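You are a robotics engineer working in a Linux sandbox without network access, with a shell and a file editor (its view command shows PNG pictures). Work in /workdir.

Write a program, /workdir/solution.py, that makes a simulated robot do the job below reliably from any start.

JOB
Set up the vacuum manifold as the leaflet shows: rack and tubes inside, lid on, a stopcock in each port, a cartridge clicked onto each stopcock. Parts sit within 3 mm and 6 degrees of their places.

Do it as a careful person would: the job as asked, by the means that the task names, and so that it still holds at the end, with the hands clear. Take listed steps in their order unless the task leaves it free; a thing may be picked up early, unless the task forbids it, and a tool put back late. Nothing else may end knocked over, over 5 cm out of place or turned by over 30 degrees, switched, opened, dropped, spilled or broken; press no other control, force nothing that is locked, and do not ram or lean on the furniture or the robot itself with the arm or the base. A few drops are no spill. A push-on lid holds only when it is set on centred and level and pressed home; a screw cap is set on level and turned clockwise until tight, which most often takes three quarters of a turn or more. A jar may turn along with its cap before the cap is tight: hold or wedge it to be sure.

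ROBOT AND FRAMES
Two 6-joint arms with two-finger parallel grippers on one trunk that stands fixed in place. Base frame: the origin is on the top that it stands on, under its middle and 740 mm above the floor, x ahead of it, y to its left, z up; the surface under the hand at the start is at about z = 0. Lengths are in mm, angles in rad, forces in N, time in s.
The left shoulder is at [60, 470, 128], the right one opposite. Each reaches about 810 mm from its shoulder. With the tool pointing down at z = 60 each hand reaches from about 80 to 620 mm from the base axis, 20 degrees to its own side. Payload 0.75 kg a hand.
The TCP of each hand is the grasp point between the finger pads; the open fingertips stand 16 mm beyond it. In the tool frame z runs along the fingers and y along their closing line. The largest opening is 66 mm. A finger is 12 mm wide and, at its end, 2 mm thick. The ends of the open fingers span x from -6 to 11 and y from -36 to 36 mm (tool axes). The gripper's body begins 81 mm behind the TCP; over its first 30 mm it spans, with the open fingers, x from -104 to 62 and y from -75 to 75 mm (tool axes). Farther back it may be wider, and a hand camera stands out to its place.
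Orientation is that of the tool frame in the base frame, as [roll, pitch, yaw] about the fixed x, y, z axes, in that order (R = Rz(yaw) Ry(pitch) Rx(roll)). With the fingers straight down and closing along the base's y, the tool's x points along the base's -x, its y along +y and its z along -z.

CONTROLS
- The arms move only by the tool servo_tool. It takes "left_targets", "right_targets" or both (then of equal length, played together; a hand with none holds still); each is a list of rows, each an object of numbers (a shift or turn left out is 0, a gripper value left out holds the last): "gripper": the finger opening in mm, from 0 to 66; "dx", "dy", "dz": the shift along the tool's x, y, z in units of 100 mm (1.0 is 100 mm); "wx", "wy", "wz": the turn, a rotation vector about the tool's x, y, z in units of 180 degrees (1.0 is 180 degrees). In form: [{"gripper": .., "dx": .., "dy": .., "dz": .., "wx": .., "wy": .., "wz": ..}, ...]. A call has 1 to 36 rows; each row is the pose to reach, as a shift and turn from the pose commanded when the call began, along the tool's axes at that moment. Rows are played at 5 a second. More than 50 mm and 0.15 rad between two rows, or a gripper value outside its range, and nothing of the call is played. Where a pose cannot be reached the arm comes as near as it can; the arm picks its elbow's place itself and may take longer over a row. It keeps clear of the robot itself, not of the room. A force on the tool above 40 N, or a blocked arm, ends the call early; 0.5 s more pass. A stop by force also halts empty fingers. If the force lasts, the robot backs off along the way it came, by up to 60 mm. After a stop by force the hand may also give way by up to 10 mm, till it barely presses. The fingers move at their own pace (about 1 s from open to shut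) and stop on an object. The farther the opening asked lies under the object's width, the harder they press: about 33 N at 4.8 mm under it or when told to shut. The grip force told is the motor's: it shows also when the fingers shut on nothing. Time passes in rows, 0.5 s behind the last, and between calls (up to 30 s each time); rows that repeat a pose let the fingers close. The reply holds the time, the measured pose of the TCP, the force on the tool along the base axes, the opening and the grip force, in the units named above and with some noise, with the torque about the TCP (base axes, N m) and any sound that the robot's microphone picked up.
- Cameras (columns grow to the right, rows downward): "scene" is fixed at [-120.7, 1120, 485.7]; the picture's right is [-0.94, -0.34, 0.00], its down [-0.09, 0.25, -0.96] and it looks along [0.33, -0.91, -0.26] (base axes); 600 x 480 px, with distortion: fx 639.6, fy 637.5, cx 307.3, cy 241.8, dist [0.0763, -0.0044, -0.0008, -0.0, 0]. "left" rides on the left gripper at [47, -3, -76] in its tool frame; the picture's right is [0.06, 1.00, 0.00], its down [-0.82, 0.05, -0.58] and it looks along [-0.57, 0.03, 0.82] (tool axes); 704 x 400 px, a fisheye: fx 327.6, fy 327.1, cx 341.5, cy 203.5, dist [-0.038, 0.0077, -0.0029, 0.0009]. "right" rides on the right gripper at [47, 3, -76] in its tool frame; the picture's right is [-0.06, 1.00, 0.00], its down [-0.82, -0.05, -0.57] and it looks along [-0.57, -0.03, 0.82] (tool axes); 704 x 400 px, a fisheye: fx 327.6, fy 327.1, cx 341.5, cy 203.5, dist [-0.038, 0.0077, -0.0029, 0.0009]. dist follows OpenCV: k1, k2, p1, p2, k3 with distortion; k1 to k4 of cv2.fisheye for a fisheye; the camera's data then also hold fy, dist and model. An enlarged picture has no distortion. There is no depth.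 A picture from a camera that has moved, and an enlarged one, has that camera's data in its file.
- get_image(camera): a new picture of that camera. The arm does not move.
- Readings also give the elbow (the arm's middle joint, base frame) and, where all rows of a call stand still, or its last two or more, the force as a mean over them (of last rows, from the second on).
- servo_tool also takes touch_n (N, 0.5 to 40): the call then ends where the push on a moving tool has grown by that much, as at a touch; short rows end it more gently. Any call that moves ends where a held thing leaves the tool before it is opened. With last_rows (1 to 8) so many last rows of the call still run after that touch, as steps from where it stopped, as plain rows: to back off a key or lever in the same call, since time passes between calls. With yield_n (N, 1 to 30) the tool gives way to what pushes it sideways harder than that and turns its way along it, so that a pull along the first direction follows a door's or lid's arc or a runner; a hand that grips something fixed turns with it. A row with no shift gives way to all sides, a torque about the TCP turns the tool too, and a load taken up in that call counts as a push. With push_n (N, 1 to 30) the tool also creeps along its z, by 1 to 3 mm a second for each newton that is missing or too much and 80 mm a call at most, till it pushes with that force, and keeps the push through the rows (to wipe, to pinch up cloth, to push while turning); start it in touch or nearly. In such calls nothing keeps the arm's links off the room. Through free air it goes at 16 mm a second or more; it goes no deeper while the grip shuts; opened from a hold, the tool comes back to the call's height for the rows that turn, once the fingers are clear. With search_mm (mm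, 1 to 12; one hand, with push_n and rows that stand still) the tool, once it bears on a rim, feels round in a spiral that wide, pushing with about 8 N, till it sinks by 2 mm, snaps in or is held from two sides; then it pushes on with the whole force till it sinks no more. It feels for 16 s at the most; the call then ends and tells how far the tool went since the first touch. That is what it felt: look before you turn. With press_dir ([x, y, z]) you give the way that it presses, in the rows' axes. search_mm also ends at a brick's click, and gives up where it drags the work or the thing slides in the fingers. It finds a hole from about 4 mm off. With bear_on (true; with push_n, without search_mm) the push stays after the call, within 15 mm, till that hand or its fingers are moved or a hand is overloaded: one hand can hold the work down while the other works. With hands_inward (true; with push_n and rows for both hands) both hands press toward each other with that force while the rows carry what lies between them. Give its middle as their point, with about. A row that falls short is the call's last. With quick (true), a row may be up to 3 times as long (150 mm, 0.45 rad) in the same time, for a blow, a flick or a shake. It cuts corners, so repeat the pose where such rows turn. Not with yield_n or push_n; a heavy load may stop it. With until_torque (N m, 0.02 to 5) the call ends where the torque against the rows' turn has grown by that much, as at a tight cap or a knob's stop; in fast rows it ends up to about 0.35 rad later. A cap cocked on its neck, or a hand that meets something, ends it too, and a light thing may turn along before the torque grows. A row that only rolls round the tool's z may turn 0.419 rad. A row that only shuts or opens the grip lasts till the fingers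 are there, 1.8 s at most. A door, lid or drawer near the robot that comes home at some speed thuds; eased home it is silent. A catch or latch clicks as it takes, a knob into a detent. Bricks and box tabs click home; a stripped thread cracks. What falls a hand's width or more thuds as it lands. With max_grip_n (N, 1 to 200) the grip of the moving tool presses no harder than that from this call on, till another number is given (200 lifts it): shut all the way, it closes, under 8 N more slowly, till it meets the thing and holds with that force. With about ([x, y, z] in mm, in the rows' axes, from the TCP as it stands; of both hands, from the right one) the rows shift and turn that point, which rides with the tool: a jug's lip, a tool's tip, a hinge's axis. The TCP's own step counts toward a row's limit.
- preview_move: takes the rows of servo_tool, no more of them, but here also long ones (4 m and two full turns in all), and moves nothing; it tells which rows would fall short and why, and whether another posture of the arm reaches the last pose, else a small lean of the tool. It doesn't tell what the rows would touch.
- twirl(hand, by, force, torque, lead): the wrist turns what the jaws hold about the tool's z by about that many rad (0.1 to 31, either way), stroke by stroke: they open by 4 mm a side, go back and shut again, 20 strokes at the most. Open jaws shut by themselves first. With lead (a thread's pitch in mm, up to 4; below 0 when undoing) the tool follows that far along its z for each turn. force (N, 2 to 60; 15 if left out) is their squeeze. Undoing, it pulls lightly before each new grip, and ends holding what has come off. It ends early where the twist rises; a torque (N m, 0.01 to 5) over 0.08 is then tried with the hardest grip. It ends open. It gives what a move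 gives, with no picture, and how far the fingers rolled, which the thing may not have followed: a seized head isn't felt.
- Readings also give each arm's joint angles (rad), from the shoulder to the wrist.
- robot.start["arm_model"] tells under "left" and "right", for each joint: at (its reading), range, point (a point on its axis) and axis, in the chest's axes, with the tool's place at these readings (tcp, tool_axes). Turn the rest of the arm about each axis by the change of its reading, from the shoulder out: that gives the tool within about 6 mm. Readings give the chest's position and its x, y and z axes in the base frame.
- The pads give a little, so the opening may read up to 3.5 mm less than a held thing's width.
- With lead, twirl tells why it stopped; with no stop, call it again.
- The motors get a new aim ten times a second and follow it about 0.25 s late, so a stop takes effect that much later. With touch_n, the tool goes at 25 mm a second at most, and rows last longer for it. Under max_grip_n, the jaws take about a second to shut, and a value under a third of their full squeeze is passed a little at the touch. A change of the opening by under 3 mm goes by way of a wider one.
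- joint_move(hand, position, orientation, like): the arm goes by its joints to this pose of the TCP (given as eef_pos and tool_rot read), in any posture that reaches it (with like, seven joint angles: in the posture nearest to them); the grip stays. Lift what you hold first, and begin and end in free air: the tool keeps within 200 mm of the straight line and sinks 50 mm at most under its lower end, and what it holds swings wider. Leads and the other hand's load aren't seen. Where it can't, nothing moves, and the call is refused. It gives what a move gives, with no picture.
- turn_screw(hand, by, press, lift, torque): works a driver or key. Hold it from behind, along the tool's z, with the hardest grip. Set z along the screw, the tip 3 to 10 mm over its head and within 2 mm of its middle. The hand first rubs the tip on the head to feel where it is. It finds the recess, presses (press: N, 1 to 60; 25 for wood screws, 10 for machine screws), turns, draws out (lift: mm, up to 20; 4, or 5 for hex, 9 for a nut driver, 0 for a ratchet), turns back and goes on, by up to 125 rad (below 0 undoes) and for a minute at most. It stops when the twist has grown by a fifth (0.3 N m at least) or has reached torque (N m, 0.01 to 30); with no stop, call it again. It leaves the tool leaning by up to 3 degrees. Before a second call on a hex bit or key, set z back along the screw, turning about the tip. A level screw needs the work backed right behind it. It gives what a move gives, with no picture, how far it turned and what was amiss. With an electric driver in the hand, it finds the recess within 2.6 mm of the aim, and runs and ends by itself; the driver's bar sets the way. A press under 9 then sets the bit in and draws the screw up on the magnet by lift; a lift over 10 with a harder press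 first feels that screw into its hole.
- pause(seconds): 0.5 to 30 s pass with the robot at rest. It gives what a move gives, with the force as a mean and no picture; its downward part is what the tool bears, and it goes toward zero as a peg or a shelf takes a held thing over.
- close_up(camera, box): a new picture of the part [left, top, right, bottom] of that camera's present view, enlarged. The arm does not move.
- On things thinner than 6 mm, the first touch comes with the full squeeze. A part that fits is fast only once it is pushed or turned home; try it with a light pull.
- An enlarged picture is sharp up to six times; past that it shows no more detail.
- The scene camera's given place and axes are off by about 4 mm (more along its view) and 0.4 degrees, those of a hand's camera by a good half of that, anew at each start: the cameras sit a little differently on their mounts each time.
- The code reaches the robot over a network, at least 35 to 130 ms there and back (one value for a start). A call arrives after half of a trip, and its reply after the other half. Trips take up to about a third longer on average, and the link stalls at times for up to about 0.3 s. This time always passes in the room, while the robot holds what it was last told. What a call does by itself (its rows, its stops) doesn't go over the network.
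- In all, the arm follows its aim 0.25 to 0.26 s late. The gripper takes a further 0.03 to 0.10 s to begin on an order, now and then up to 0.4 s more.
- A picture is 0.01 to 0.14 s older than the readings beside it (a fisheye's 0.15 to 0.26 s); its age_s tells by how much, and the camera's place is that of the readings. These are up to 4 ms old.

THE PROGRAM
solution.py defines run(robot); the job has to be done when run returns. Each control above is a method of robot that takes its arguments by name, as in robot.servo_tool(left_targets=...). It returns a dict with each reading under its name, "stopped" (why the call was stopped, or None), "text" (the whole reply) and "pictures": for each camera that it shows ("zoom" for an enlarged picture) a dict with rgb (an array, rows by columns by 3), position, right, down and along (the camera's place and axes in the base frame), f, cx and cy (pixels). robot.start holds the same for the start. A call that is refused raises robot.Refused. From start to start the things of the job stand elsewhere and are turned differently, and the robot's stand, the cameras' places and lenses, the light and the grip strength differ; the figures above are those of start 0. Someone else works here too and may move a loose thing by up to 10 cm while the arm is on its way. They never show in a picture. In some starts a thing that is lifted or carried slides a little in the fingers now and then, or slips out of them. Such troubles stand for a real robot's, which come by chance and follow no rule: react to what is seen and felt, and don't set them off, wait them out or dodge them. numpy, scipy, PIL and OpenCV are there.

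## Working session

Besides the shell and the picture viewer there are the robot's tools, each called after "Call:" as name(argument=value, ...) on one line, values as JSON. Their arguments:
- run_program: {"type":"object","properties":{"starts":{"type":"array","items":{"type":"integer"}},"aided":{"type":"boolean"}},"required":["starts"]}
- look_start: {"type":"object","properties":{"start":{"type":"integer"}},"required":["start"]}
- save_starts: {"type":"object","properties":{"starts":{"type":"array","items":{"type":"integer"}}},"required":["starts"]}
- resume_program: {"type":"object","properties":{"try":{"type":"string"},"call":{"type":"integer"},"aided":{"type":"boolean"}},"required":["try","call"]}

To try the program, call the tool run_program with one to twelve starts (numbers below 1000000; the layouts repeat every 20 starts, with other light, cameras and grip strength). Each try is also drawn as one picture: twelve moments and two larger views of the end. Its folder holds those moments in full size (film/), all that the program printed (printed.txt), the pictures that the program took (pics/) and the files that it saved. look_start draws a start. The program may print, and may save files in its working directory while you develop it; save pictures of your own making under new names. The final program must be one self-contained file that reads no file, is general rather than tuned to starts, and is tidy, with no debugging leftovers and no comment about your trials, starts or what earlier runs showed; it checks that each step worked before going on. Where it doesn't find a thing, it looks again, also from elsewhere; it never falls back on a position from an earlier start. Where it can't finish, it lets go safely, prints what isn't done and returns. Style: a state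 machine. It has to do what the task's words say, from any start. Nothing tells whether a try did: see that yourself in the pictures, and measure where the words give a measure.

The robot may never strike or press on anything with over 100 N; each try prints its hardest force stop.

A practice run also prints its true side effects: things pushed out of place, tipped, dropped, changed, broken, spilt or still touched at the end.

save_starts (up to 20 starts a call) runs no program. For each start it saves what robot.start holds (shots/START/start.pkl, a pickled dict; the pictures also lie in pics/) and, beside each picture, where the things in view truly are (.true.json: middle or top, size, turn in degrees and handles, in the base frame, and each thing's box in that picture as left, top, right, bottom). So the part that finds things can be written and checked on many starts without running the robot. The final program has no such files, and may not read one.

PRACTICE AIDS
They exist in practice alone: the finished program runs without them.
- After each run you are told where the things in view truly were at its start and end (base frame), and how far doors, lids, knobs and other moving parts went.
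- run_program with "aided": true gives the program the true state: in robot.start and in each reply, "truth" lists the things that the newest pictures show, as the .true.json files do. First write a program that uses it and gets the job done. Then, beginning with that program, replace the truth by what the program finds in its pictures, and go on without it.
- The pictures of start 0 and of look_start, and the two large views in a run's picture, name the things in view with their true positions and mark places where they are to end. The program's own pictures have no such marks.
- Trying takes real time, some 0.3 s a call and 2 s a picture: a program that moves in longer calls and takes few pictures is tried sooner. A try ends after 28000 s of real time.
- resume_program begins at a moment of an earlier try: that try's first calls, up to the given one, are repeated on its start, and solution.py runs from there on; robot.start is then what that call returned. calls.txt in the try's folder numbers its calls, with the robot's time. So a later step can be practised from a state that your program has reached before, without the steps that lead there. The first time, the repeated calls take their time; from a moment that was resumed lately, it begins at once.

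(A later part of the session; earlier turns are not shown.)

```bash
cd /workdir; cat src/f_world.py
```

```text
# ---------------------------------------------------------------- what is where

MARKS = {'stopcock': ('red', 45, ((0, 6, 18), (0, -10, 18))), 'cartridge': ('green', 170, ((0, 0, 60),))}  # mm2, places
ROUGH = {'tube tray': 3, 'parts tray': 2, 'leaflet': 12}  # how much less exact these models are
DOTS = np.array([(u + scale * x, v - .27 * scale * x, 0, red) for x in SLOTS for u, v, scale, red in (  # on the leaflet
    (54.5, 194, .335, 1), (-151, 79, .326, 1), (-48.5, 80, .262, 1), (-48.5, 92.5, .262, -1), (53, 109, .33, -1))])
MISLEADING = {  # the known things that are masked in a search
    'tube tray': ('parts tray', 'tank', 'leaflet'), 'parts tray': ('tube tray', 'tank', 'leaflet'),
    'tank': ('tube tray', 'parts tray', 'leaflet'), 'rack': ('lid', 'leaflet'),
    'lid': ('rack', 'tank', 'leaflet'), 'tube': ('tube', 'cartridge', 'leaflet')}
COUNTS = {**dict.fromkeys(BIG, 1), 'tube': 6, 'stopcock': 6, 'cartridge': 6}
ON_TABLE = Block((-60, -590, -10), (730, 590, 100))
Hint = namedtuple('Hint', 'kind at eye')


def meet(eye, rays, height):
    """Where falling sight lines come to that height."""
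    return eye + rays * ((height - eye[2]) / np.minimum(rays[..., 2], -.01))[..., None]


def resting(kind, n):
    """Random poses over the origin in which a small part stands or lies, on the table or on something low."""
    spin, yaw = RANDOM.uniform(-np.pi, np.pi, (2, n))
    tilt = np.where(RANDOM.random(n) < (.1 if kind in ROUND else .25), 0, RANDOM.normal(90, RANDOM.choice([6, 15, 30], n))) * DEG
    T = turned(Z, yaw) @ turned(Y, tilt) @ turned(Z, spin)
    corners = np.concatenate([solid.corners for solid in SHAPES[kind]])
    T[:, 2, 3] = RANDOM.choice([0, 0, 0, 4, 4, 11, 18, 32], n) - (T[:, 2, :3] @ corners.T).min(1)
    return T


def resolution(thing, M):
    """The covariance of what one picture cannot tell about a pose in the camera's frame."""
    size, distance, ray = thing.box.size, norm(M[:3, 3]), unit(M[:3, 3])
    R = spread(.08 + distance / 1800, 14 / size + distance / 5000)
    R[:3, :3] += np.outer(ray, ray) * (distance * (.1 / size + .002)) ** 2
    return R * ROUGH.get(thing.kind, 1) ** 2


class World:
    """The filter's covariance P, the things found so far, and hints: where colours suggest a small part."""

    def __init__(self):
        self.P, self.nodes, self.things, self.hints = np.zeros((0, 0)), [], [], []
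        self.table = Node(self, None, np.eye(4), spread(0, 0))
        self.clutter = 300  # things not yet found may be as high as this
        self.strayed = {}  # where a thing of that kind was when it went missing

    def all(self, kind):
        return [thing for thing in self.things if thing.kind == kind]

    def the(self, kind):
        return next(iter(self.all(kind)), None)

    def add(self, kind, parent, local, doubt):
        self.things.append(Thing(self, kind, parent, local, doubt))
        return self.things[-1]

    def missing(self, kind):
        return len(self.all(kind)) < COUNTS[kind] or (kind in BIG and kind in self.strayed)

    def lose(self, thing):
        """A small part is forgotten; a big one keeps what is on it, and stays in the way till it is found again."""
        self.strayed[thing.kind], thing.seat = thing.middle, None
        if thing.kind not in BIG:
            self.things.remove(thing)
        elif isinstance(thing.parent, Arm):
            thing.reset(None, pose(thing.pose[:3, 3] * (1, 1, 0), heading(thing.pose[:3, 0]) * Z), spread(30, 10))

    def hidden(self, eye, points, but=None):
        """Which of these points the known things hide from the eye."""
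        out = first_hit(POLE, eye, points) < 1
        for thing in self.things:
            back = inverse(thing.pose)
            start, ends = place(back, eye), carry(back, points)
            near = np.flatnonzero(thing.box.hit(start, ends - start, 0) < 1)
            if len(near) and thing is not but:
                out[near] |= first_hit(thing.solids, start, ends[near], -.2) < 1 - 1.5 / norm(ends[near] - start)
        return out

    def edges(self, picture, kind, but=None):
        """A function from a pose in the camera's frame to the edges that would show."""
        C = picture.arm.lens.pose

        def visible(M):
            found = outline(SHAPES[kind], inverse(M)[:3, 3], max(5 * norm(M[:3, 3]) / picture.f, .4))
            keep = found[0][:, 2] > -2 if kind == 'fingertips' else ~self.hidden(C[:3, 3], carry(C @ M, found[0]), but)
            return [column[keep] for column in found]
        return visible

    def share(self, picture, kind, M, but=None):
        """How much of the outline shows."""
        C, points = picture.arm.lens.pose, outline(SHAPES[kind], inverse(M)[:3, 3], bounds(kind).size / 20)[0]
        shows = picture.shows(picture.pixels(carry(M, points))) & (carry(M, points)[:, 2] > 20)
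        return np.mean(shows & ~self.hidden(C[:3, 3], carry(C @ M, points), but)) if shows.any() else 0.

    def showing(self, picture, thing):
        return self.share(picture, thing.kind, thing.seen_from(picture.arm.lens)[0], thing)

    def locate(self, picture, thing, extra, searches):
        """The best fit within what is known of the thing's pose, widened by extra."""
        M0, S = thing.expected(picture.arm.lens)
        S, edges, pixel = S + extra, self.edges(picture, thing.kind, thing), norm(M0[:3, 3]) / picture.f
        doubt = np.sqrt(np.trace(S[:2, :2]) + np.trace(S[3:, 3:]) * (thing.box.size / 4) ** 2)
        S = S + resolution(thing, M0)
        fit = Fit(picture, edges, M0, M0, S, (int(np.clip(2 * doubt / pixel, 5, 14)), 5, 3))
        for _ in range(searches):
            if doubt < 3 * pixel or fit.matched > .78:
                break
            blurs = np.geomspace(np.clip(doubt / 2, 2 * pixel, thing.box.size / 10), max(1.5 * pixel, .4), 4)
            start = picture.sift(thing.kind, nudged(M0, scatter(S, 400)), S / 4, blurs)[0]
            fit = max(fit, Fit(picture, edges, start, M0, S, (7, 4, 3)), key=lambda f: f.merit)
        return fit

    def track(self, picture, thing, searches=1, loose=True):
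        """Refits a known thing, allowing a loose one to have shifted. True: seen, False: gone, None: out of sight."""
        lens, share = picture.arm.lens, self.showing(picture, thing)
        if share < (.02 if thing.kind in BIG and (searches > 1 or thing.kind not in ROUGH) else .25):
            return None
        fit, shifted = self.locate(picture, thing, 0, min(searches, 2)), False
        if fit.count < 25:
            return None
        extra = thing.leeway()
        if loose and share > .3 and not (fit.sound() and (searches == 1 or fit.matched > .72)):
            axes = twice(thing.seen_from(lens)[0] @ inverse(thing.local))
            other = self.locate(picture, thing, axes @ extra @ axes.T, searches)
            shifted = other.sound() and other.matched > .62 and (other.merit > 1.15 * fit.merit or not fit.sound())
        if shifted:
            fit = other
            thing.blur(extra)
        if fit.sound():
            thing.observe(lens, fit.M, fit.H, fit.pull, resolution(thing, fit.M))
        return True if fit.sound() else False if share > .25 else None

    def update(self, picture, chief=(), reach=250, kinds=COUNTS):
        """Refits the chief things and the near ones, the most telling first, and spots new ones; returns those seen."""
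        def telling(thing):
            return thing.parent is picture.arm, self.showing(picture, thing) * thing.box.size / ROUGH.get(thing.kind, 1)

        seen, eye = [], picture.arm.lens.pose[None, :3, 3]
        kinds = set(kinds) - ({'rack', 'tube'} if any(lid.seat for lid in self.all('lid')) else set())
        near = [thing for thing in self.things if thing in chief or (thing.kind in kinds and thing.distance(eye) < reach)]
        for thing in sorted(near, key=telling, reverse=True):
            found = self.track(picture, thing, 4 if thing in chief else 1)
            if found:
                seen.append(thing)
            thing.misses = 0 if found else thing.misses + (found is False)
        return seen + self.spot(picture)

    def propose(self, picture, kind, poses, doubt, blurs):
        """The best fit that a search among these poses in the room leads to, either way round."""
        C, S = picture.arm.lens.expected(None)
        best = picture.sift(kind, inverse(C) @ poses, twice(C).T @ doubt @ twice(C), blurs)[0]
        moved = lever((C @ best)[:3, 3] - C[:3, 3])
        S = twice(C).T @ (4 * doubt + moved @ S @ moved.T) @ twice(C)
        fits = [Fit(picture, self.edges(picture, kind, self.the(kind) if kind in BIG else None), M, M, S, (8, 5, 3))
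                for M in (best, best @ (pose(90 * Z, np.pi * X) if kind == 'tube' else turned(Z, np.pi)))]
        return max(fits, key=lambda fit: fit.merit)

    def discover(self, picture):
        """Searches the picture for the missing things that have no coloured mark."""
        back, free = inverse(picture.arm.lens.pose), picture.free
        for kind in filter(self.missing, (*BIG[:-1], 'tube')):
            for thing in self.things:
                if thing.kind in MISLEADING[kind] and not (thing.kind in BIG and self.missing(thing.kind)):
                    picture.free = picture.free & np.isinf(picture.depths(thing.solids[:3], back @ thing.pose, 2))
            places = self.places(picture, kind)
            if len(places) > 500:
                (self.find_tube if kind == 'tube' else self.find_upright)(picture, kind, places)
            picture.free = free
        if self.missing('leaflet'):
            self.find_leaflet(picture)

    def places(self, picture, kind):
        """Random places on the table that the picture shows, most of them near where such a thing went missing."""
        C, pixels = picture.arm.lens.pose, RANDOM.uniform(0, picture.free.shape[::-1], (16000, 2))
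        places = meet(C[:3, 3], picture.rays(pixels) @ C[:3, :3].T, 0)
        if kind in self.strayed:
            places[:10000] = RANDOM.normal(self.strayed[kind], 70, (10000, 3)) * (1, 1, 0)
        return places[picture.shows(picture.pixels(carry(inverse(C), places))) & (ON_TABLE.distance(places) < 0)]

    def find_upright(self, picture, kind, places):
        poses = pose(places, np.outer(RANDOM.uniform(-np.pi, np.pi, len(places)), Z))
        fit = self.propose(picture, kind, poses, spread((10, 10, 5), (1.5, 1.5, 6)), (12, 12, 8, 5, 3, 2))
        if 'tray' in kind:
            other = 'tube tray' if kind == 'parts tray' else 'parts tray'
            rival = self.propose(picture, other, np.array([picture.arm.lens.pose @ fit.M]), spread(2, .3), (2, 2))
            kind, fit = max((kind, fit), (other, rival), key=lambda pair: pair[1].merit)
        if fit.sound() and self.share(picture, kind, fit.M, self.the(kind)) > .65 and self.missing(kind):
            self.adopt(picture, kind, fit)

    def find_tube(self, picture, kind, places):
        if kind not in self.strayed:
            return
        poses = resting(kind, len(places))
        poses[:, :2, 3] = places[:, :2] - 45 * poses[:, :2, 2]
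        holes = [owner.pose @ pose(spots) for name, spots, _ in (SEATS[kind], STATIONS[kind]) for owner in self.all(name)]
        for poses, doubt, blurs in ((np.concatenate(holes), spread(1, 1), (2, 1.5, 1)), (poses, spread(5, 5), (5, 5, 3, 2, 1.3))):
            fit = self.propose(picture, kind, poses, doubt, blurs)
            if fit.sound() and fit.matched > .7 and self.share(picture, kind, fit.M) > .3:
                return self.enter(picture, kind, fit)

    def find_leaflet(self, picture):
        """Its edges are faint, but its drawings show rows of red handles and green bands."""
        C, dots = picture.arm.lens.pose, carry(LEAN, DOTS[:, :3])
        tint = picture.levels[0] / (picture.levels[0][..., :1] + 15)
        tint = (cv2.GaussianBlur(tint, (0, 0), 1) - cv2.GaussianBlur(tint, (0, 0), 7)) * picture.free[..., None]
        peaks = np.argwhere((tint == cv2.dilate(tint, np.ones((5, 5))))[..., 1] & (tint[..., 1] > .06))
        rays = picture.rays(peaks[np.argsort(-tint[(*peaks.T, 1)])[:80], ::-1]) @ C[:3, :3].T
        turns = turned(Z, np.arange(0, 360, 4) * DEG)
        poses = np.concatenate([pose(meet(C[:3, 3], rays, dot[2]))[:, None] @ turns @ pose(-dot) for dot in dots[10:13]])
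        poses = poses[ON_TABLE.distance(poses[:, 0, :3, 3]) < 30].reshape(-1, 4, 4)
        if not len(poses):
            return
        for reach in (6, 4, 2, 1, 0):
            at = picture.pixels(carry(inverse(C) @ poses, dots))
            score = (np.tanh(sample(tint, at)[..., 1] * DOTS[:, 3] / .06) * picture.shows(at)).sum(1)
            best = poses[np.argsort(-score)[:20]]
            steps = scatter(spread(reach, (reach / 5, reach / 5, reach / 3)), (60, len(best)))
            poses = np.r_[best, nudged(best, steps).reshape(-1, 4, 4)]
        if score.max() > max(19, .8 * picture.shows(at[score.argmax()]).sum()):
            M = inverse(C) @ best[0]
            S = twice(C).T @ loosely('leaflet', best[0], 6, 2) @ twice(C)
            self.adopt(picture, 'leaflet', Fit(picture, self.edges(picture, 'leaflet'), M, M, S, (8, 5, 3)))

    def adopt(self, picture, kind, fit):
        """Adds a big thing, on the table or on the tray under it."""
        lens = picture.arm.lens
        W = lens.pose @ fit.M
        raised = kind in ('rack', 'lid')
        level = pose((*W[:2, 3], 2 * raised), heading(W[:3, 0]) * Z)
        thing = self.the(kind) or self.add(kind, None, level, 0)
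        thing.reset(None, level, spread((30, 30, .2 + 2 * raised), (.05 + .5 * raised,) * 2 + (20,)))
        thing.observe(lens, fit.M, fit.H, fit.pull, resolution(thing, fit.M))
        self.strayed.pop(kind, None)
        thing.misses = 0
        for at in STATIONS['tube'][1] if kind == 'tube tray' and not self.all('tube') else ():
            self.add('tube', thing, pose(at), spread((1, 1, .5), (1, 1, 0)))

    def explains(self, eye, ray, kind):
        """Whether a patch of that kind's colour on this sight line may be on a known thing."""
        for thing in self.things:
            back = inverse(thing.pose)
            if thing.kind == kind and (thing.parent or not thing.misses):
                if norm(np.cross(carry(thing.pose, MARKS[kind][2]) - eye, ray)).min() < 8 + norm(thing.middle - eye) / 60:
                    return True
            elif thing.kind == 'leaflet' or thing.kind == 'tank':
                solid = thing.solids[0 if thing.kind == 'leaflet' else -2]
                if np.isfinite(solid.hit(place(back, eye), ray[None] @ back[:3, :3].T, -2)):
                    return True
        return False

    def spot(self, picture):
        """Makes small parts of the unexplained coloured patches that show sharply enough, and hints of the rest."""
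        lens, found = picture.arm.lens, []
        eye, back = lens.pose[:3, 3], inverse(lens.pose)
        self.hints = [hint for hint in self.hints
                      if not picture.shows(picture.pixels(place(back, hint.at))) or self.hidden(eye, hint.at[None])[0]]
        for kind, (paint, area, marks) in MARKS.items():
            for ray, size in sorted(picture.blobs(paint), key=lambda blob: -blob[1])[:40]:
                ray = back[:3, :3].T @ ray
                at = meet(eye, ray, np.array([15, 45]))
                at = at[int(self.hidden(eye, at[:1])[0])]
                if ON_TABLE.distance(at[None]) > 0 or not .15 < size * norm(at - eye) ** 2 / area < 4 or self.explains(eye, ray, kind):
                    continue
                part = self.identify(picture, kind, ray) if norm(at - eye) / picture.f < .42 else None
                if part:
                    found.append(part)
                elif all(hint.kind != kind or norm(hint.at - at) > 15 for hint in self.hints):
                    self.hints.append(Hint(kind, at, eye))
        self.hints = [hint for hint in self.hints if not self.explains(hint.eye, unit(hint.at - hint.eye), hint.kind)]
        return found

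    def identify(self, picture, kind, ray):
        """The small part whose coloured mark lies on this sight line, if its shape fits there."""
        lens, marks = picture.arm.lens, MARKS[kind][2]
        poses = resting(kind, 4000)
        at = carry(poses, marks)[np.arange(4000), np.arange(4000) % len(marks)]
        poses[:, :3, 3] += meet(lens.pose[:3, 3], ray, at[:, 2]) - at
        ups = poses[:, 2, :3] * (kind not in ROUND, kind not in ROUND, 1.2)
        sorts, guesses = np.c_[ups, -ups[:, :2]].argmax(1), []  # by the side that is up
        keep = 60 // len(set(sorts))
        for sort in set(sorts):
            rough = picture.sift(kind, inverse(lens.pose) @ poses[sorts == sort], spread((1.2, 1.2, 5), 6), (2, 2, 1.4, 1), marks[0], .15, keep)
            for flip in pose(marks[0]) @ turned(Y, [0, np.pi]) @ pose(np.negative(marks[0])):
                guesses.append(picture.sift(kind, rough[:3 * keep] @ flip, spread((.4, .4, 3), 3.5), (1, 1, .7, .5), marks[0], 1, keep)[0])
        fits = [Fit(picture, self.edges(picture, kind), M, M, loosely(kind, M, 5, 8), (7, 4, 3))
                for M in picture.sift(kind, np.array(guesses), None, (.5,))[:3]]
        fit = max(fits, key=lambda fit: fit.merit * (1 + .08 * (lens.pose @ fit.M)[2, 2] * (kind not in ROUND)))
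        return self.enter(picture, kind, fit) if fit.sound() and self.share(picture, kind, fit.M) > .6 else None

    def enter(self, picture, kind, fit):
        """Adds a small part, or takes the fit for a known one that is about there."""
        lens = picture.arm.lens
        W = lens.pose @ fit.M
        near = [old for old in self.all(kind) if norm(old.middle - place(W, old.box.corners.mean(0))) < (20 if old.misses else 7)]
        thing = near[0] if near else self.add(kind, None, W, 0)
        local = inverse(thing.parent.pose) @ W if thing.parent else W
        thing.reset(thing.parent, local, loosely(kind, local, 30, 30))
        thing.observe(lens, fit.M, fit.H, fit.pull, resolution(thing, fit.M))
        thing.misses = 0
        return thing
```

```bash
cd /workdir; cat src/h_eye.py src/i_grasp.py
```

```text
# ---------------------------------------------------------------- going about and looking

class Hands:
    """Both arms, of which one works at a time."""

    def __init__(self, robot):
        self.world = World()
        self.arms = [Arm(self.world, robot, side) for side in SHOULDERS]
        self.examined = []
        self.cells = grid(np.arange(0, 730, 35), np.arange(-570, 500, 35), [15])
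        self.unseen = np.exp(-((self.cells[:, 0] - 330) / 500) ** 2 - ((self.cells[:, 1] + 50) / 600) ** 2)

    def park(self, arm):
        q = joints(arm.side, pose((300, SHOULDERS[arm.side][1], 330)) @ pointing(0, 0))
        if norm(arm.q - q) > .1:
            self.go(arm, [q], False)

    def go(self, arm, goals, alone=True):
        """Takes the arm to the first of these joint angles that it finds a way to."""
        if alone:
            self.park(next(other for other in self.arms if other is not arm))
        for care, q in itertools.product((1, .6, .3), goals):
            path = route(arm, q, care) if np.isfinite(q).all() else None
            if path is not None:
                return arm.follow(path)
        raise Trouble(f'no clear way for the {arm.side} arm')

    def sight(self, arm, q, points, near=560):
        """How well each point would show from these joint angles, from 0 to 1; it should be that near."""
        T = frames(arm.side, q)[6]
        C = T @ arm.lens.local
        seen = carry(inverse(C), points)
        field = arm.extent / 2 - (60, 15) if arm.held else arm.extent[1] / 2 - 15
        shows = (np.abs(arm.fisheye(seen) - arm.extent / 2) < field).all(1) & (seen[:, 2] > 60)
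        in_front = [(T, jaws(arm.gap), -4), (T @ arm.held.local, arm.held.solids, 0)] if arm.held else [(T, jaws(OPEN), -4)]
        for W, solids, shrink in in_front:
            shows &= first_hit(solids, place(inverse(W), C[:3, 3]), carry(inverse(W), points), shrink) > 1
        shows[shows] = ~self.world.hidden(C[:3, 3], points[shows], arm.held)
        return shows * np.clip(1.3 * unit(C[:3, 3] - points)[:, 2], 0, 1) * np.minimum(near / norm(seen), 1) ** 2

    def visit(self, targets, distance, worth):
        """Goes to the view of one of the targets that is worth most for the way to it."""
        options = []
        for arm in [arm for arm in self.arms if arm.held] or self.arms:
            q = viewpoints(arm, targets[RANDOM.integers(len(targets), size=500)], distance,
                           RANDOM.uniform(-np.pi, np.pi, 500), RANDOM.uniform(-55, 35, 500) * DEG, 22 * DEG)
            options += [(worth(arm, q) / (8 + norm(q - arm.q)), arm, q) for q in q[:30] if norm(q - arm.q) > .3]
        if not options:
            raise Trouble('no view can be reached')
        options.sort(key=lambda option: -option[0])
        arm = options[0][1]
        self.go(arm, [q for _, other, q in options if other is arm][:3])
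        if not arm.held and arm.gap < OPEN - 5:
            arm.grip(OPEN)
        return arm

    def view(self, points, distance):
        """A picture of the points from about that far."""
        arm = self.visit(points.mean(0)[None], distance, lambda arm, q: self.sight(arm, q, points, distance).sum())
        return arm.close_up(points, 45)

    def glance(self, arm, T, points):
        """Goes to a place near the tool pose T from which the points show past what the hand holds."""
        steps = scatter(spread((50, 50, 20), 12), 300) + np.r_[35 * Z, 0 * Z]
        q = joints(arm.side, nudged(T, steps * (1.6 if arm.held.kind in BIG else 1)))
        q = q[within(q) & (norm(q - arm.q) > .3)]
        q = q[clearance(arm, q, arm.gap, load=arm.held)[:, 0] > 14][:60] if len(q) else q
        home = joints(arm.side, T)
        self.go(arm, sorted(q, key=lambda q: -self.sight(arm, q, points, 220).sum() / (2 + norm(q - home)))[:3])

    def survey(self):
        """Looks from high up at what has been seen least."""
        targets = self.cells[RANDOM.choice(len(self.cells), 100, p=self.unseen / self.unseen.sum())]
        distance = 520 if self.world.clutter > 200 else RANDOM.uniform(330, 480)
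        arm = self.visit(targets, distance, lambda arm, q: self.unseen @ self.sight(arm, q, self.cells))
        self.unseen *= 1 - .8 * self.sight(arm, arm.q, self.cells)
        self.scan(arm)

    def scan(self, arm):
        """Searches all that the camera has in view."""
        picture = arm.close_up([place(arm.lens.pose, Z)], 200)
        self.world.update(picture, (), 900, [kind for kind in BIG if not self.world.missing(kind)])
        for thing in self.world.things:
            if thing.kind in BIG and thing.misses > 1 and not (thing.seat or self.world.missing(thing.kind)):
                self.lose(thing)
        self.world.discover(picture)

    def lose(self, thing):
        """The next surveys are to look first round where it was."""
        self.unseen += self.unseen.sum() / 3 * np.exp(-(norm(self.cells[:, :2] - thing.middle[:2]) / 110) ** 2)
        self.examined.clear()
        self.world.lose(thing)

    def visits(self, hint):
        return [old for old in self.examined if old.kind == hint.kind and norm(old.at - hint.at) < 35]

    def examine(self, hint):
        """Enlarges a hint from a new, slanting side, and the others that show well from there."""
        world = self.world
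        points = np.array([hint.at] + [other.at for other in world.hints])
        stale = unit([Z] + [old.eye - old.at for old in self.visits(hint)])

        def worth(arm, q):
            sight, eye = self.sight(arm, q, points, 300), place(frames(arm.side, q)[6], arm.mount[:3, 3])
            return sight[0] * (3 + sight.sum()) * min(norm(stale - unit(eye - hint.at)).min(), .55)

        self.examined.append(hint)
        arm = self.visit(points[:1], 280, worth)
        self.examined[-1] = hint._replace(eye=arm.lens.pose[:3, 3])
        for other in [hint] + world.hints:
            if any(other is left for left in world.hints) and self.sight(arm, arm.q, other.at[None], 300)[0] > .45:
                world.update(arm.close_up([other.at], 75), (), 380)


# ---------------------------------------------------------------- grasps and seats

Move = namedtuple('Move', 'cost arm part grip width opening seat goal')
Grip = namedtuple('Grip', 'width spots tilts cost on turns', defaults=(0, np.eye(4), True))
ANY_TILT = range(0, 170, 15)
GRIPS = {  # spots: the gripped point's height, and how far the fingertips reach past it; turns: it fits at any spin
    'rack': [Grip(13.6, [(84, 9)], (0, 15, 28, 40)), Grip(15.6, [(84, 9)], (0, 15, 28, 40), 1, turned(Z, 90 * DEG))],
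    'lid': [Grip(32, [(30, 9), (32, 6)], (0, 15, 28, 40)), Grip(16, [(37, 4)], (0, 15), 2, turned(Z, 90 * DEG))],
    'tube': [Grip(16, [(80, 9), (80, 3)], (0, 15, 30, 45, 60))],
    'stopcock': [Grip(12.4, [(29, 11), (32, 5.5), (31, 3), (31, 1.5)], (0, 15, 30, 45, 60, 75))],
    'cartridge': [Grip(15.6, [(48, 9), (48, 5.5), (48, 3), (36, 9)], (35, 45, 55, 65, 78))]}
RESCUES = {  # good enough to take a part out of a tight place
    'tube': [Grip(16, grid((10, 45, 80), (2, 5.5)), ANY_TILT)],
    'stopcock': [Grip(12.4, grid((28, 32, 36), (1.5, 4)), ANY_TILT), Grip(5.8, grid((1, 4), (1.5, 4)), ANY_TILT, 2),
                 Grip(36.9, grid([0], (2, 5.5)), [0], 1, pose(18.4 * Z, 90 * DEG * X)),
                 *(Grip(21.4, grid([18], (2, 5.5)), ANY_TILT, 1, pose(-3.2 * Y, yaw * Z), False) for yaw in (0, np.pi))],
    'cartridge': [Grip(15.6, grid((11, 26, 42, 60), (2, 5.5)), ANY_TILT), Grip(4.3, grid([1], (1.5, 4)), ANY_TILT, 3)]}
Manner = namedtuple('Manner', 'grips spare slant room')  # spare: how much wider than the part the fingers open
USUAL = Manner(GRIPS, 10, .4, .6), Manner(GRIPS, 5, .4, .6)
DARING = Manner(RESCUES, 7, .5, .6), Manner(RESCUES, 4, .6, -1), Manner(RESCUES, 3, .7, -3)
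FREEDOM = {'rack': (1, 1, 0, 0, 0, 1), 'stopcock': (0, 0, 0, 0, 0, 1), 'cartridge': (0, 0, 0, 0, 0, 1)}
SUNK = {'rack': 7, 'tube': 4.5, 'lid': 4.5, 'stopcock': 2.6, 'cartridge': 2.6}  # seen any higher, it hangs
BACK, HOVER = 70, 18  # how far from the grasp, and how far over the seat's mouth, the hand first looks


class Seat:
    """A place for a part on its owner; a final one is where the leaflet shows it."""

    def __init__(self, owner, local, depth, final):
        self.owner, self.local, self.depth, self.final = owner, local, depth, final

    @property
    def pose(self):
        return self.owner.pose @ self.local


def spins(kind):
    """The turns about its own axis at which a part is tried."""
    return turned(Z, np.arange(0, 360, 180 if kind in BIG else 10) * DEG)


def grips(kind, W, grip):
    """Tool poses in the part's frame, by sort and spin, with their costs; W is the part's pose."""
    height, reach, tilt = np.array([(*spot, tilt * DEG) for spot in grip.spots
                                    for tilt in np.union1d(grip.tilts, np.negative(grip.tilts))]).T[..., None]
    level = turned(Z, heading(W[2]) * (W[2, 2] < .9 and grip.turns))  # on a lying part the fingers close level
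    G = level @ spins(kind) @ grip.on @ pose(height[..., None] * Z) @ pointing(0, tilt) @ pose((reach[..., None] - 16) * Z - 3 * X)
    corners = [solid.corners for solid in SHAPES[kind]]
    points = carry(inverse(G), np.concatenate(corners + [(ends + np.roll(ends, 8, 0)) / 2 for ends in corners])).reshape(-1, 3)
    swept = fingers(grip.width + .2, 64, (-27, 0, 23, 36), (-3, 0, 10, 12))
    touch = np.min([finger.distance(points - 1.5 * Z) for finger in swept], 0).reshape(*G.shape[:2], -1).min(2) < 0
    touch[:, 1:] |= not grip.turns
    return G, np.where(touch, np.inf, grip.cost + 8 / (reach + 1) + np.minimum(np.abs(tilt), 1.4) ** 2)


def strain(arm, T, rise, gap, part, cost, least=.6):
    """Adds to the cost how awkward each tool pose is; the arm has to reach it, above it and behind it."""
    q = joints(arm.side, T)
    ok = np.isfinite(cost) & within(q) & within(joints(arm.side, pose(rise * Z) @ T)) & within(joints(arm.side, T @ pose(-45 * Z)))
    out = np.full(cost.shape, np.inf)
    if ok.any():
        room = clearance(arm, q[ok], gap, (part,))[:, 0]
        margin = np.minimum(q[ok] - LOWEST, HIGHEST - q[ok])
        out[ok] = (cost[ok] + np.where(room > least, 6 / np.clip(room, .6, 8) + 5 * np.maximum(.6 - room, 0), np.inf)
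                   + 4 * np.maximum(.35 - margin, 0).sum(1))
    return out


def passable(arm, T, shift, gap, part, least=.6):
    """Whether the tool can go straight from T by that shift."""
    q = joints(arm.side, pose(np.linspace(0, shift, 9)) @ T)
    return within(q).all() and np.abs(np.diff(q, axis=0)).max() < .4 and clearance(arm, q, gap, (part,))[:, 0].min() > least - .3


def placings(arm, part, G, width, seat, cost):
    """The tool poses at the seat for these grips, with their costs; a slanting view shows both tip and seat."""
    T = seat.pose @ G
    sight = unit(place(T, 16 * Z) - place(T, arm.mount[:3, 3]))
    unseen = place(inverse(G), 0 * Z)[..., 0] > 30
    return T, strain(arm, T, seat.depth + HOVER, width + 6, part, cost + 6 * (norm(sight[..., :2]) - .5) ** 2 + 3 * unseen)


def insertable(arm, T, width, part, seat):
    return passable(arm, T, (seat.depth + HOVER) * Z, width, part) and passable(arm, T, -45 * T[:3, 2], width + 6, part)


def any_spin(part, seat):
    """Whether the part may sit there at any of its spins."""
    return not (seat.final and part.kind == 'stopcock')


def lift_of(part):
    return max(part.seat.depth + 12 if part.seat else 0, 45)


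def picks(arm, part, W, rise, manner, whim):
    """The width, tool poses and costs of each grip on the part at pose W; whim lets chance into the costs."""
    for grip in manner.grips.get(part.kind, ()):
        G, cost = grips(part.kind, W, grip)
        slant = np.abs((W @ G)[..., 2, 1]) * (W[2, 2] < .9)
        cost = np.where((slant < manner.slant) & ((W @ G)[..., 2, 2] < 0), cost + 8 * slant + whim * RANDOM.random(cost.shape), np.inf)
        yield grip.width, G, strain(arm, W @ G, rise, grip.width + manner.spare, part, cost, manner.room)


def holds(arm, part, manner, whim):
    """Moves that grip a seated part, to set it right where it is."""
    for width, G, costs in picks(arm, part, part.pose, 0, manner, whim):
        for index in zip(*np.unravel_index(np.argsort(costs, None)[:8], costs.shape)):
            T, opening = part.pose @ G[index], width + manner.spare
            if np.isfinite(costs[index]) and passable(arm, T, -BACK * T[:3, 2], opening, part, manner.room):
                yield Move(costs[index], arm, part, G[index], width, opening, part.seat, home(part, part.seat))


def plan(arm, part, W, seats, manner, whim):
    """The arm's best move of the part from pose W to each seat that it can take it to."""
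    options, spare = list(picks(arm, part, W, lift_of(part), manner, whim)), manner.spare
    for seat in seats:
        moves = []
        for width, G, pick in options:
            free, usable = any_spin(part, seat), np.isfinite(pick)
            T, put = placings(arm, part, G, width, seat, np.where(usable | (free & usable.any(1)[:, None]), 0, np.inf))
            for _ in range(25):
                total = pick + (put.min(1, keepdims=True) if free else put)
                i, j = np.unravel_index(total.argmin(), total.shape)
                k, start = put[i].argmin() if free else j, W @ G[i, j]
                if not np.isfinite(total[i, j]):
                    break
                if not (passable(arm, start, -BACK * start[:3, 2], width + spare, part, manner.room)
                        and passable(arm, start, lift_of(part) * Z, width, part, manner.room)):
                    pick[i, j] = np.inf
                elif not insertable(arm, T[i, k], width, part, seat):
                    put[i, k] = np.inf
                else:
                    goal = seat.local @ G[i, k] @ inverse(G[i, j])
                    moves.append(Move(total[i, j], arm, part, G[i, j], width, width + spare, seat, goal))
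                    break
        if moves:
            yield min(moves, key=lambda move: move.cost)


def replan(move, seats):
    """The move as it can be finished with the part as it now sits in the fingers, or None."""
    arm, part = move.arm, move.part
    for seat in seats:
        G = spins(part.kind)[:None if any_spin(part, seat) else 1] @ inverse(part.local)
        T, cost = placings(arm, part, G, move.width, seat, .3 * norm(joints(arm.side, seat.pose @ G) - arm.q))
        for k in np.argsort(cost)[:12]:
            if np.isfinite(cost[k]) and insertable(arm, T[k], move.width, part, seat):
                return move._replace(seat=seat, goal=seat.local @ G[k] @ part.local)
    return None


def home(part, seat):
    """The rightly seated pose on the seat's owner that is nearest to the part's; a clicked one rights its owner too."""
    spin = heading((inverse(seat.local) @ part.seen_from(seat.owner)[0])[:3, 0])
    spin = np.pi * round(spin / np.pi) if part.kind in BIG else spin * any_spin(part, seat)
    righted = inverse(seat.owner.local) @ seat.owner.seat.local if part.clicked and seat.owner.seat else np.eye(4)
    return righted @ seat.local @ turned(Z, spin)


def offset(part, seat, down):
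    """The step, in its owner's axes, from the part to its home; if it is down, only where it has play."""
    step = between(part.seen_from(seat.owner)[0], home(part, seat))
    return step * FREEDOM.get(part.kind, 0) if down else step


def misfit(part, seat, down):
    """How far the part is off its seat, as a share of the 3 mm and 6 degrees allowed; a rack's outer tubes count too."""
    step, points = offset(part, seat, down), part.box.corners.mean(0) + np.outer(SLOTS, X) * (part.kind == 'rack')
    return max(norm(step[:3] + np.cross(step[3:], points)).max() / 3, norm(step[3:]) / (6 * DEG))


def sunk(part, seat):
    """Whether the part is down in its seat all round."""
    bottom = carry(inverse(seat.pose) @ part.pose, part.box.corners[::2])
    return bottom[:, 2].max() < (SUNK[part.kind] if seat.final else seat.depth * .6)


class Planner:
    """Knows the seats, and chooses what goes where."""

    def __init__(self, world, arms):
        self.world, self.arms, self.places, self.shifted, self.whim = world, arms, {}, [], 0

    def seats(self, kind, table=SEATS):
        """All seats for that kind, or all its stations."""
        name, spots, depth = table.get(kind, (None, (), 0))
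        owners = [owner for owner in self.world.all(name) if name not in SEATS or (owner.seat and owner.seat.final)]
        for owner in owners:
            turn = np.pi * (name == 'lid' and owner.local[0, 0] < 0) * Z  # the handles go to the tank's front
            self.places.setdefault((owner, kind), [Seat(owner, pose(at, turn), depth, table is SEATS) for at in spots])
        return [seat for owner in owners for seat in self.places[owner, kind]]

    def free(self, kind, table=SEATS):
        return [seat for seat in self.seats(kind, table) if all(part.seat is not seat for part in self.world.things)]

    def take_stock(self):
        """Notes which parts have left their seats, which are down in them, and which stand in a station."""
        for part in self.world.things:
            seat = part.seat
            if seat and (seat.owner not in self.world.things or norm(offset(part, seat, part.settled)[:2]) > 9):
                part.seat, part.clicked, part.settled = None, False, False
            elif seat and seat.final and not part.settled and part.kind != 'cartridge' and sunk(part, seat):
                part.settle(home(part, seat))
            if not part.seat:
                part.seat = next((seat for seat in self.free(part.kind, STATIONS) if misfit(part, seat, False) < 3), None)

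    def spots(self, part):
        """Open places on the table to put the part down, those between the arms first; a small one is laid."""
        rest = pose(.5 * Z) if part.kind in BIG else pose((-part.box.size / 2, 0, 9.5), 90 * DEG * Y)
        T = pose(RANDOM.uniform((80, -400, 0), (600, 400, 0), (600, 3)), np.outer(RANDOM.uniform(-np.pi, np.pi, 600), Z)) @ rest
        points = carry(T, lattice(part.box)).reshape(-1, 3)
        room = np.min([solid.distance(points) for solid in ROOM[1:]] + [
            thing.distance(points) for thing in self.world.things if thing is not part], 0).reshape(len(T), -1).min(1)
        order = np.argsort(np.abs(T[:, 1, 3]) / 4 - np.minimum(room, 80) + RANDOM.uniform(0, 60, len(T)))
        return [Seat(self.world.table, T[i], 0, False) for i in order[room[order] > 22][:20]]

    def moves(self, part, seats, W=None, manners=USUAL):
        """The best move to each of the seats that can be reached, the cheapest first."""
        for manner in manners:
            moves = [move for arm in self.arms for move in plan(arm, part, part.pose if W is None else W, seats, manner, self.whim)]
            if moves:
                break
        return sorted(moves, key=lambda move: move.cost)

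    def righting(self, part):
        for manner in (*USUAL, Manner(GRIPS, 4, .4, -1)):
            moves = [move for arm in self.arms for move in holds(arm, part, manner, self.whim)]
            if moves:
                return min(moves, key=lambda move: move.cost)
        return None

    def relay(self, part, seat):
        """A move to a place from which the part can go on to the seat."""
        for places in self.free(part.kind, STATIONS), self.spots(part) * (part.kind != 'tube'):
            for move in self.moves(part, places)[:8]:
                if self.moves(part, [seat], move.seat.owner.pose @ move.goal):
                    return move
        for other in self.world.all('tube') * (part.kind == 'tube'):  # a seated tube moves on and leaves its hole
            if other.seat and other.seat.final and other not in self.shifted:
                for move in self.moves(other, [seat]):
                    self.shifted.append(other)
                    return move
        return None

    def next_move(self, kind):
        """Pairs the loose parts with the free seats, and begins with the hardest pair."""
        seats = self.free(kind)
        loose = [part for part in self.world.all(kind) if not (part.seat and part.seat.final)]
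        direct = {(part, move.seat): move for part in loose for move in self.moves(part, seats)[::-1]}
        costs = np.array([[direct[part, seat].cost if (part, seat) in direct else 99 for seat in seats] for part in loose])

        def hardness(pair):
            move = direct.get(pair)
            return move.cost + norm(move.seat.pose[:3, 3] - SHOULDERS[move.arm.side]) / 20 if move else 999

        for pair in sorted(((loose[i], seats[j]) for i, j in zip(*linear_sum_assignment(costs))), key=hardness, reverse=True):
            move = direct.get(pair) or self.relay(*pair)
            if move:
                return move
        for part in RANDOM.permutation(loose):
            for move in (self.moves(part, self.free(kind, STATIONS) * (not part.seat))
                         or self.moves(part, self.spots(part)[:6], None, USUAL + DARING)):
                return move
        return None
```

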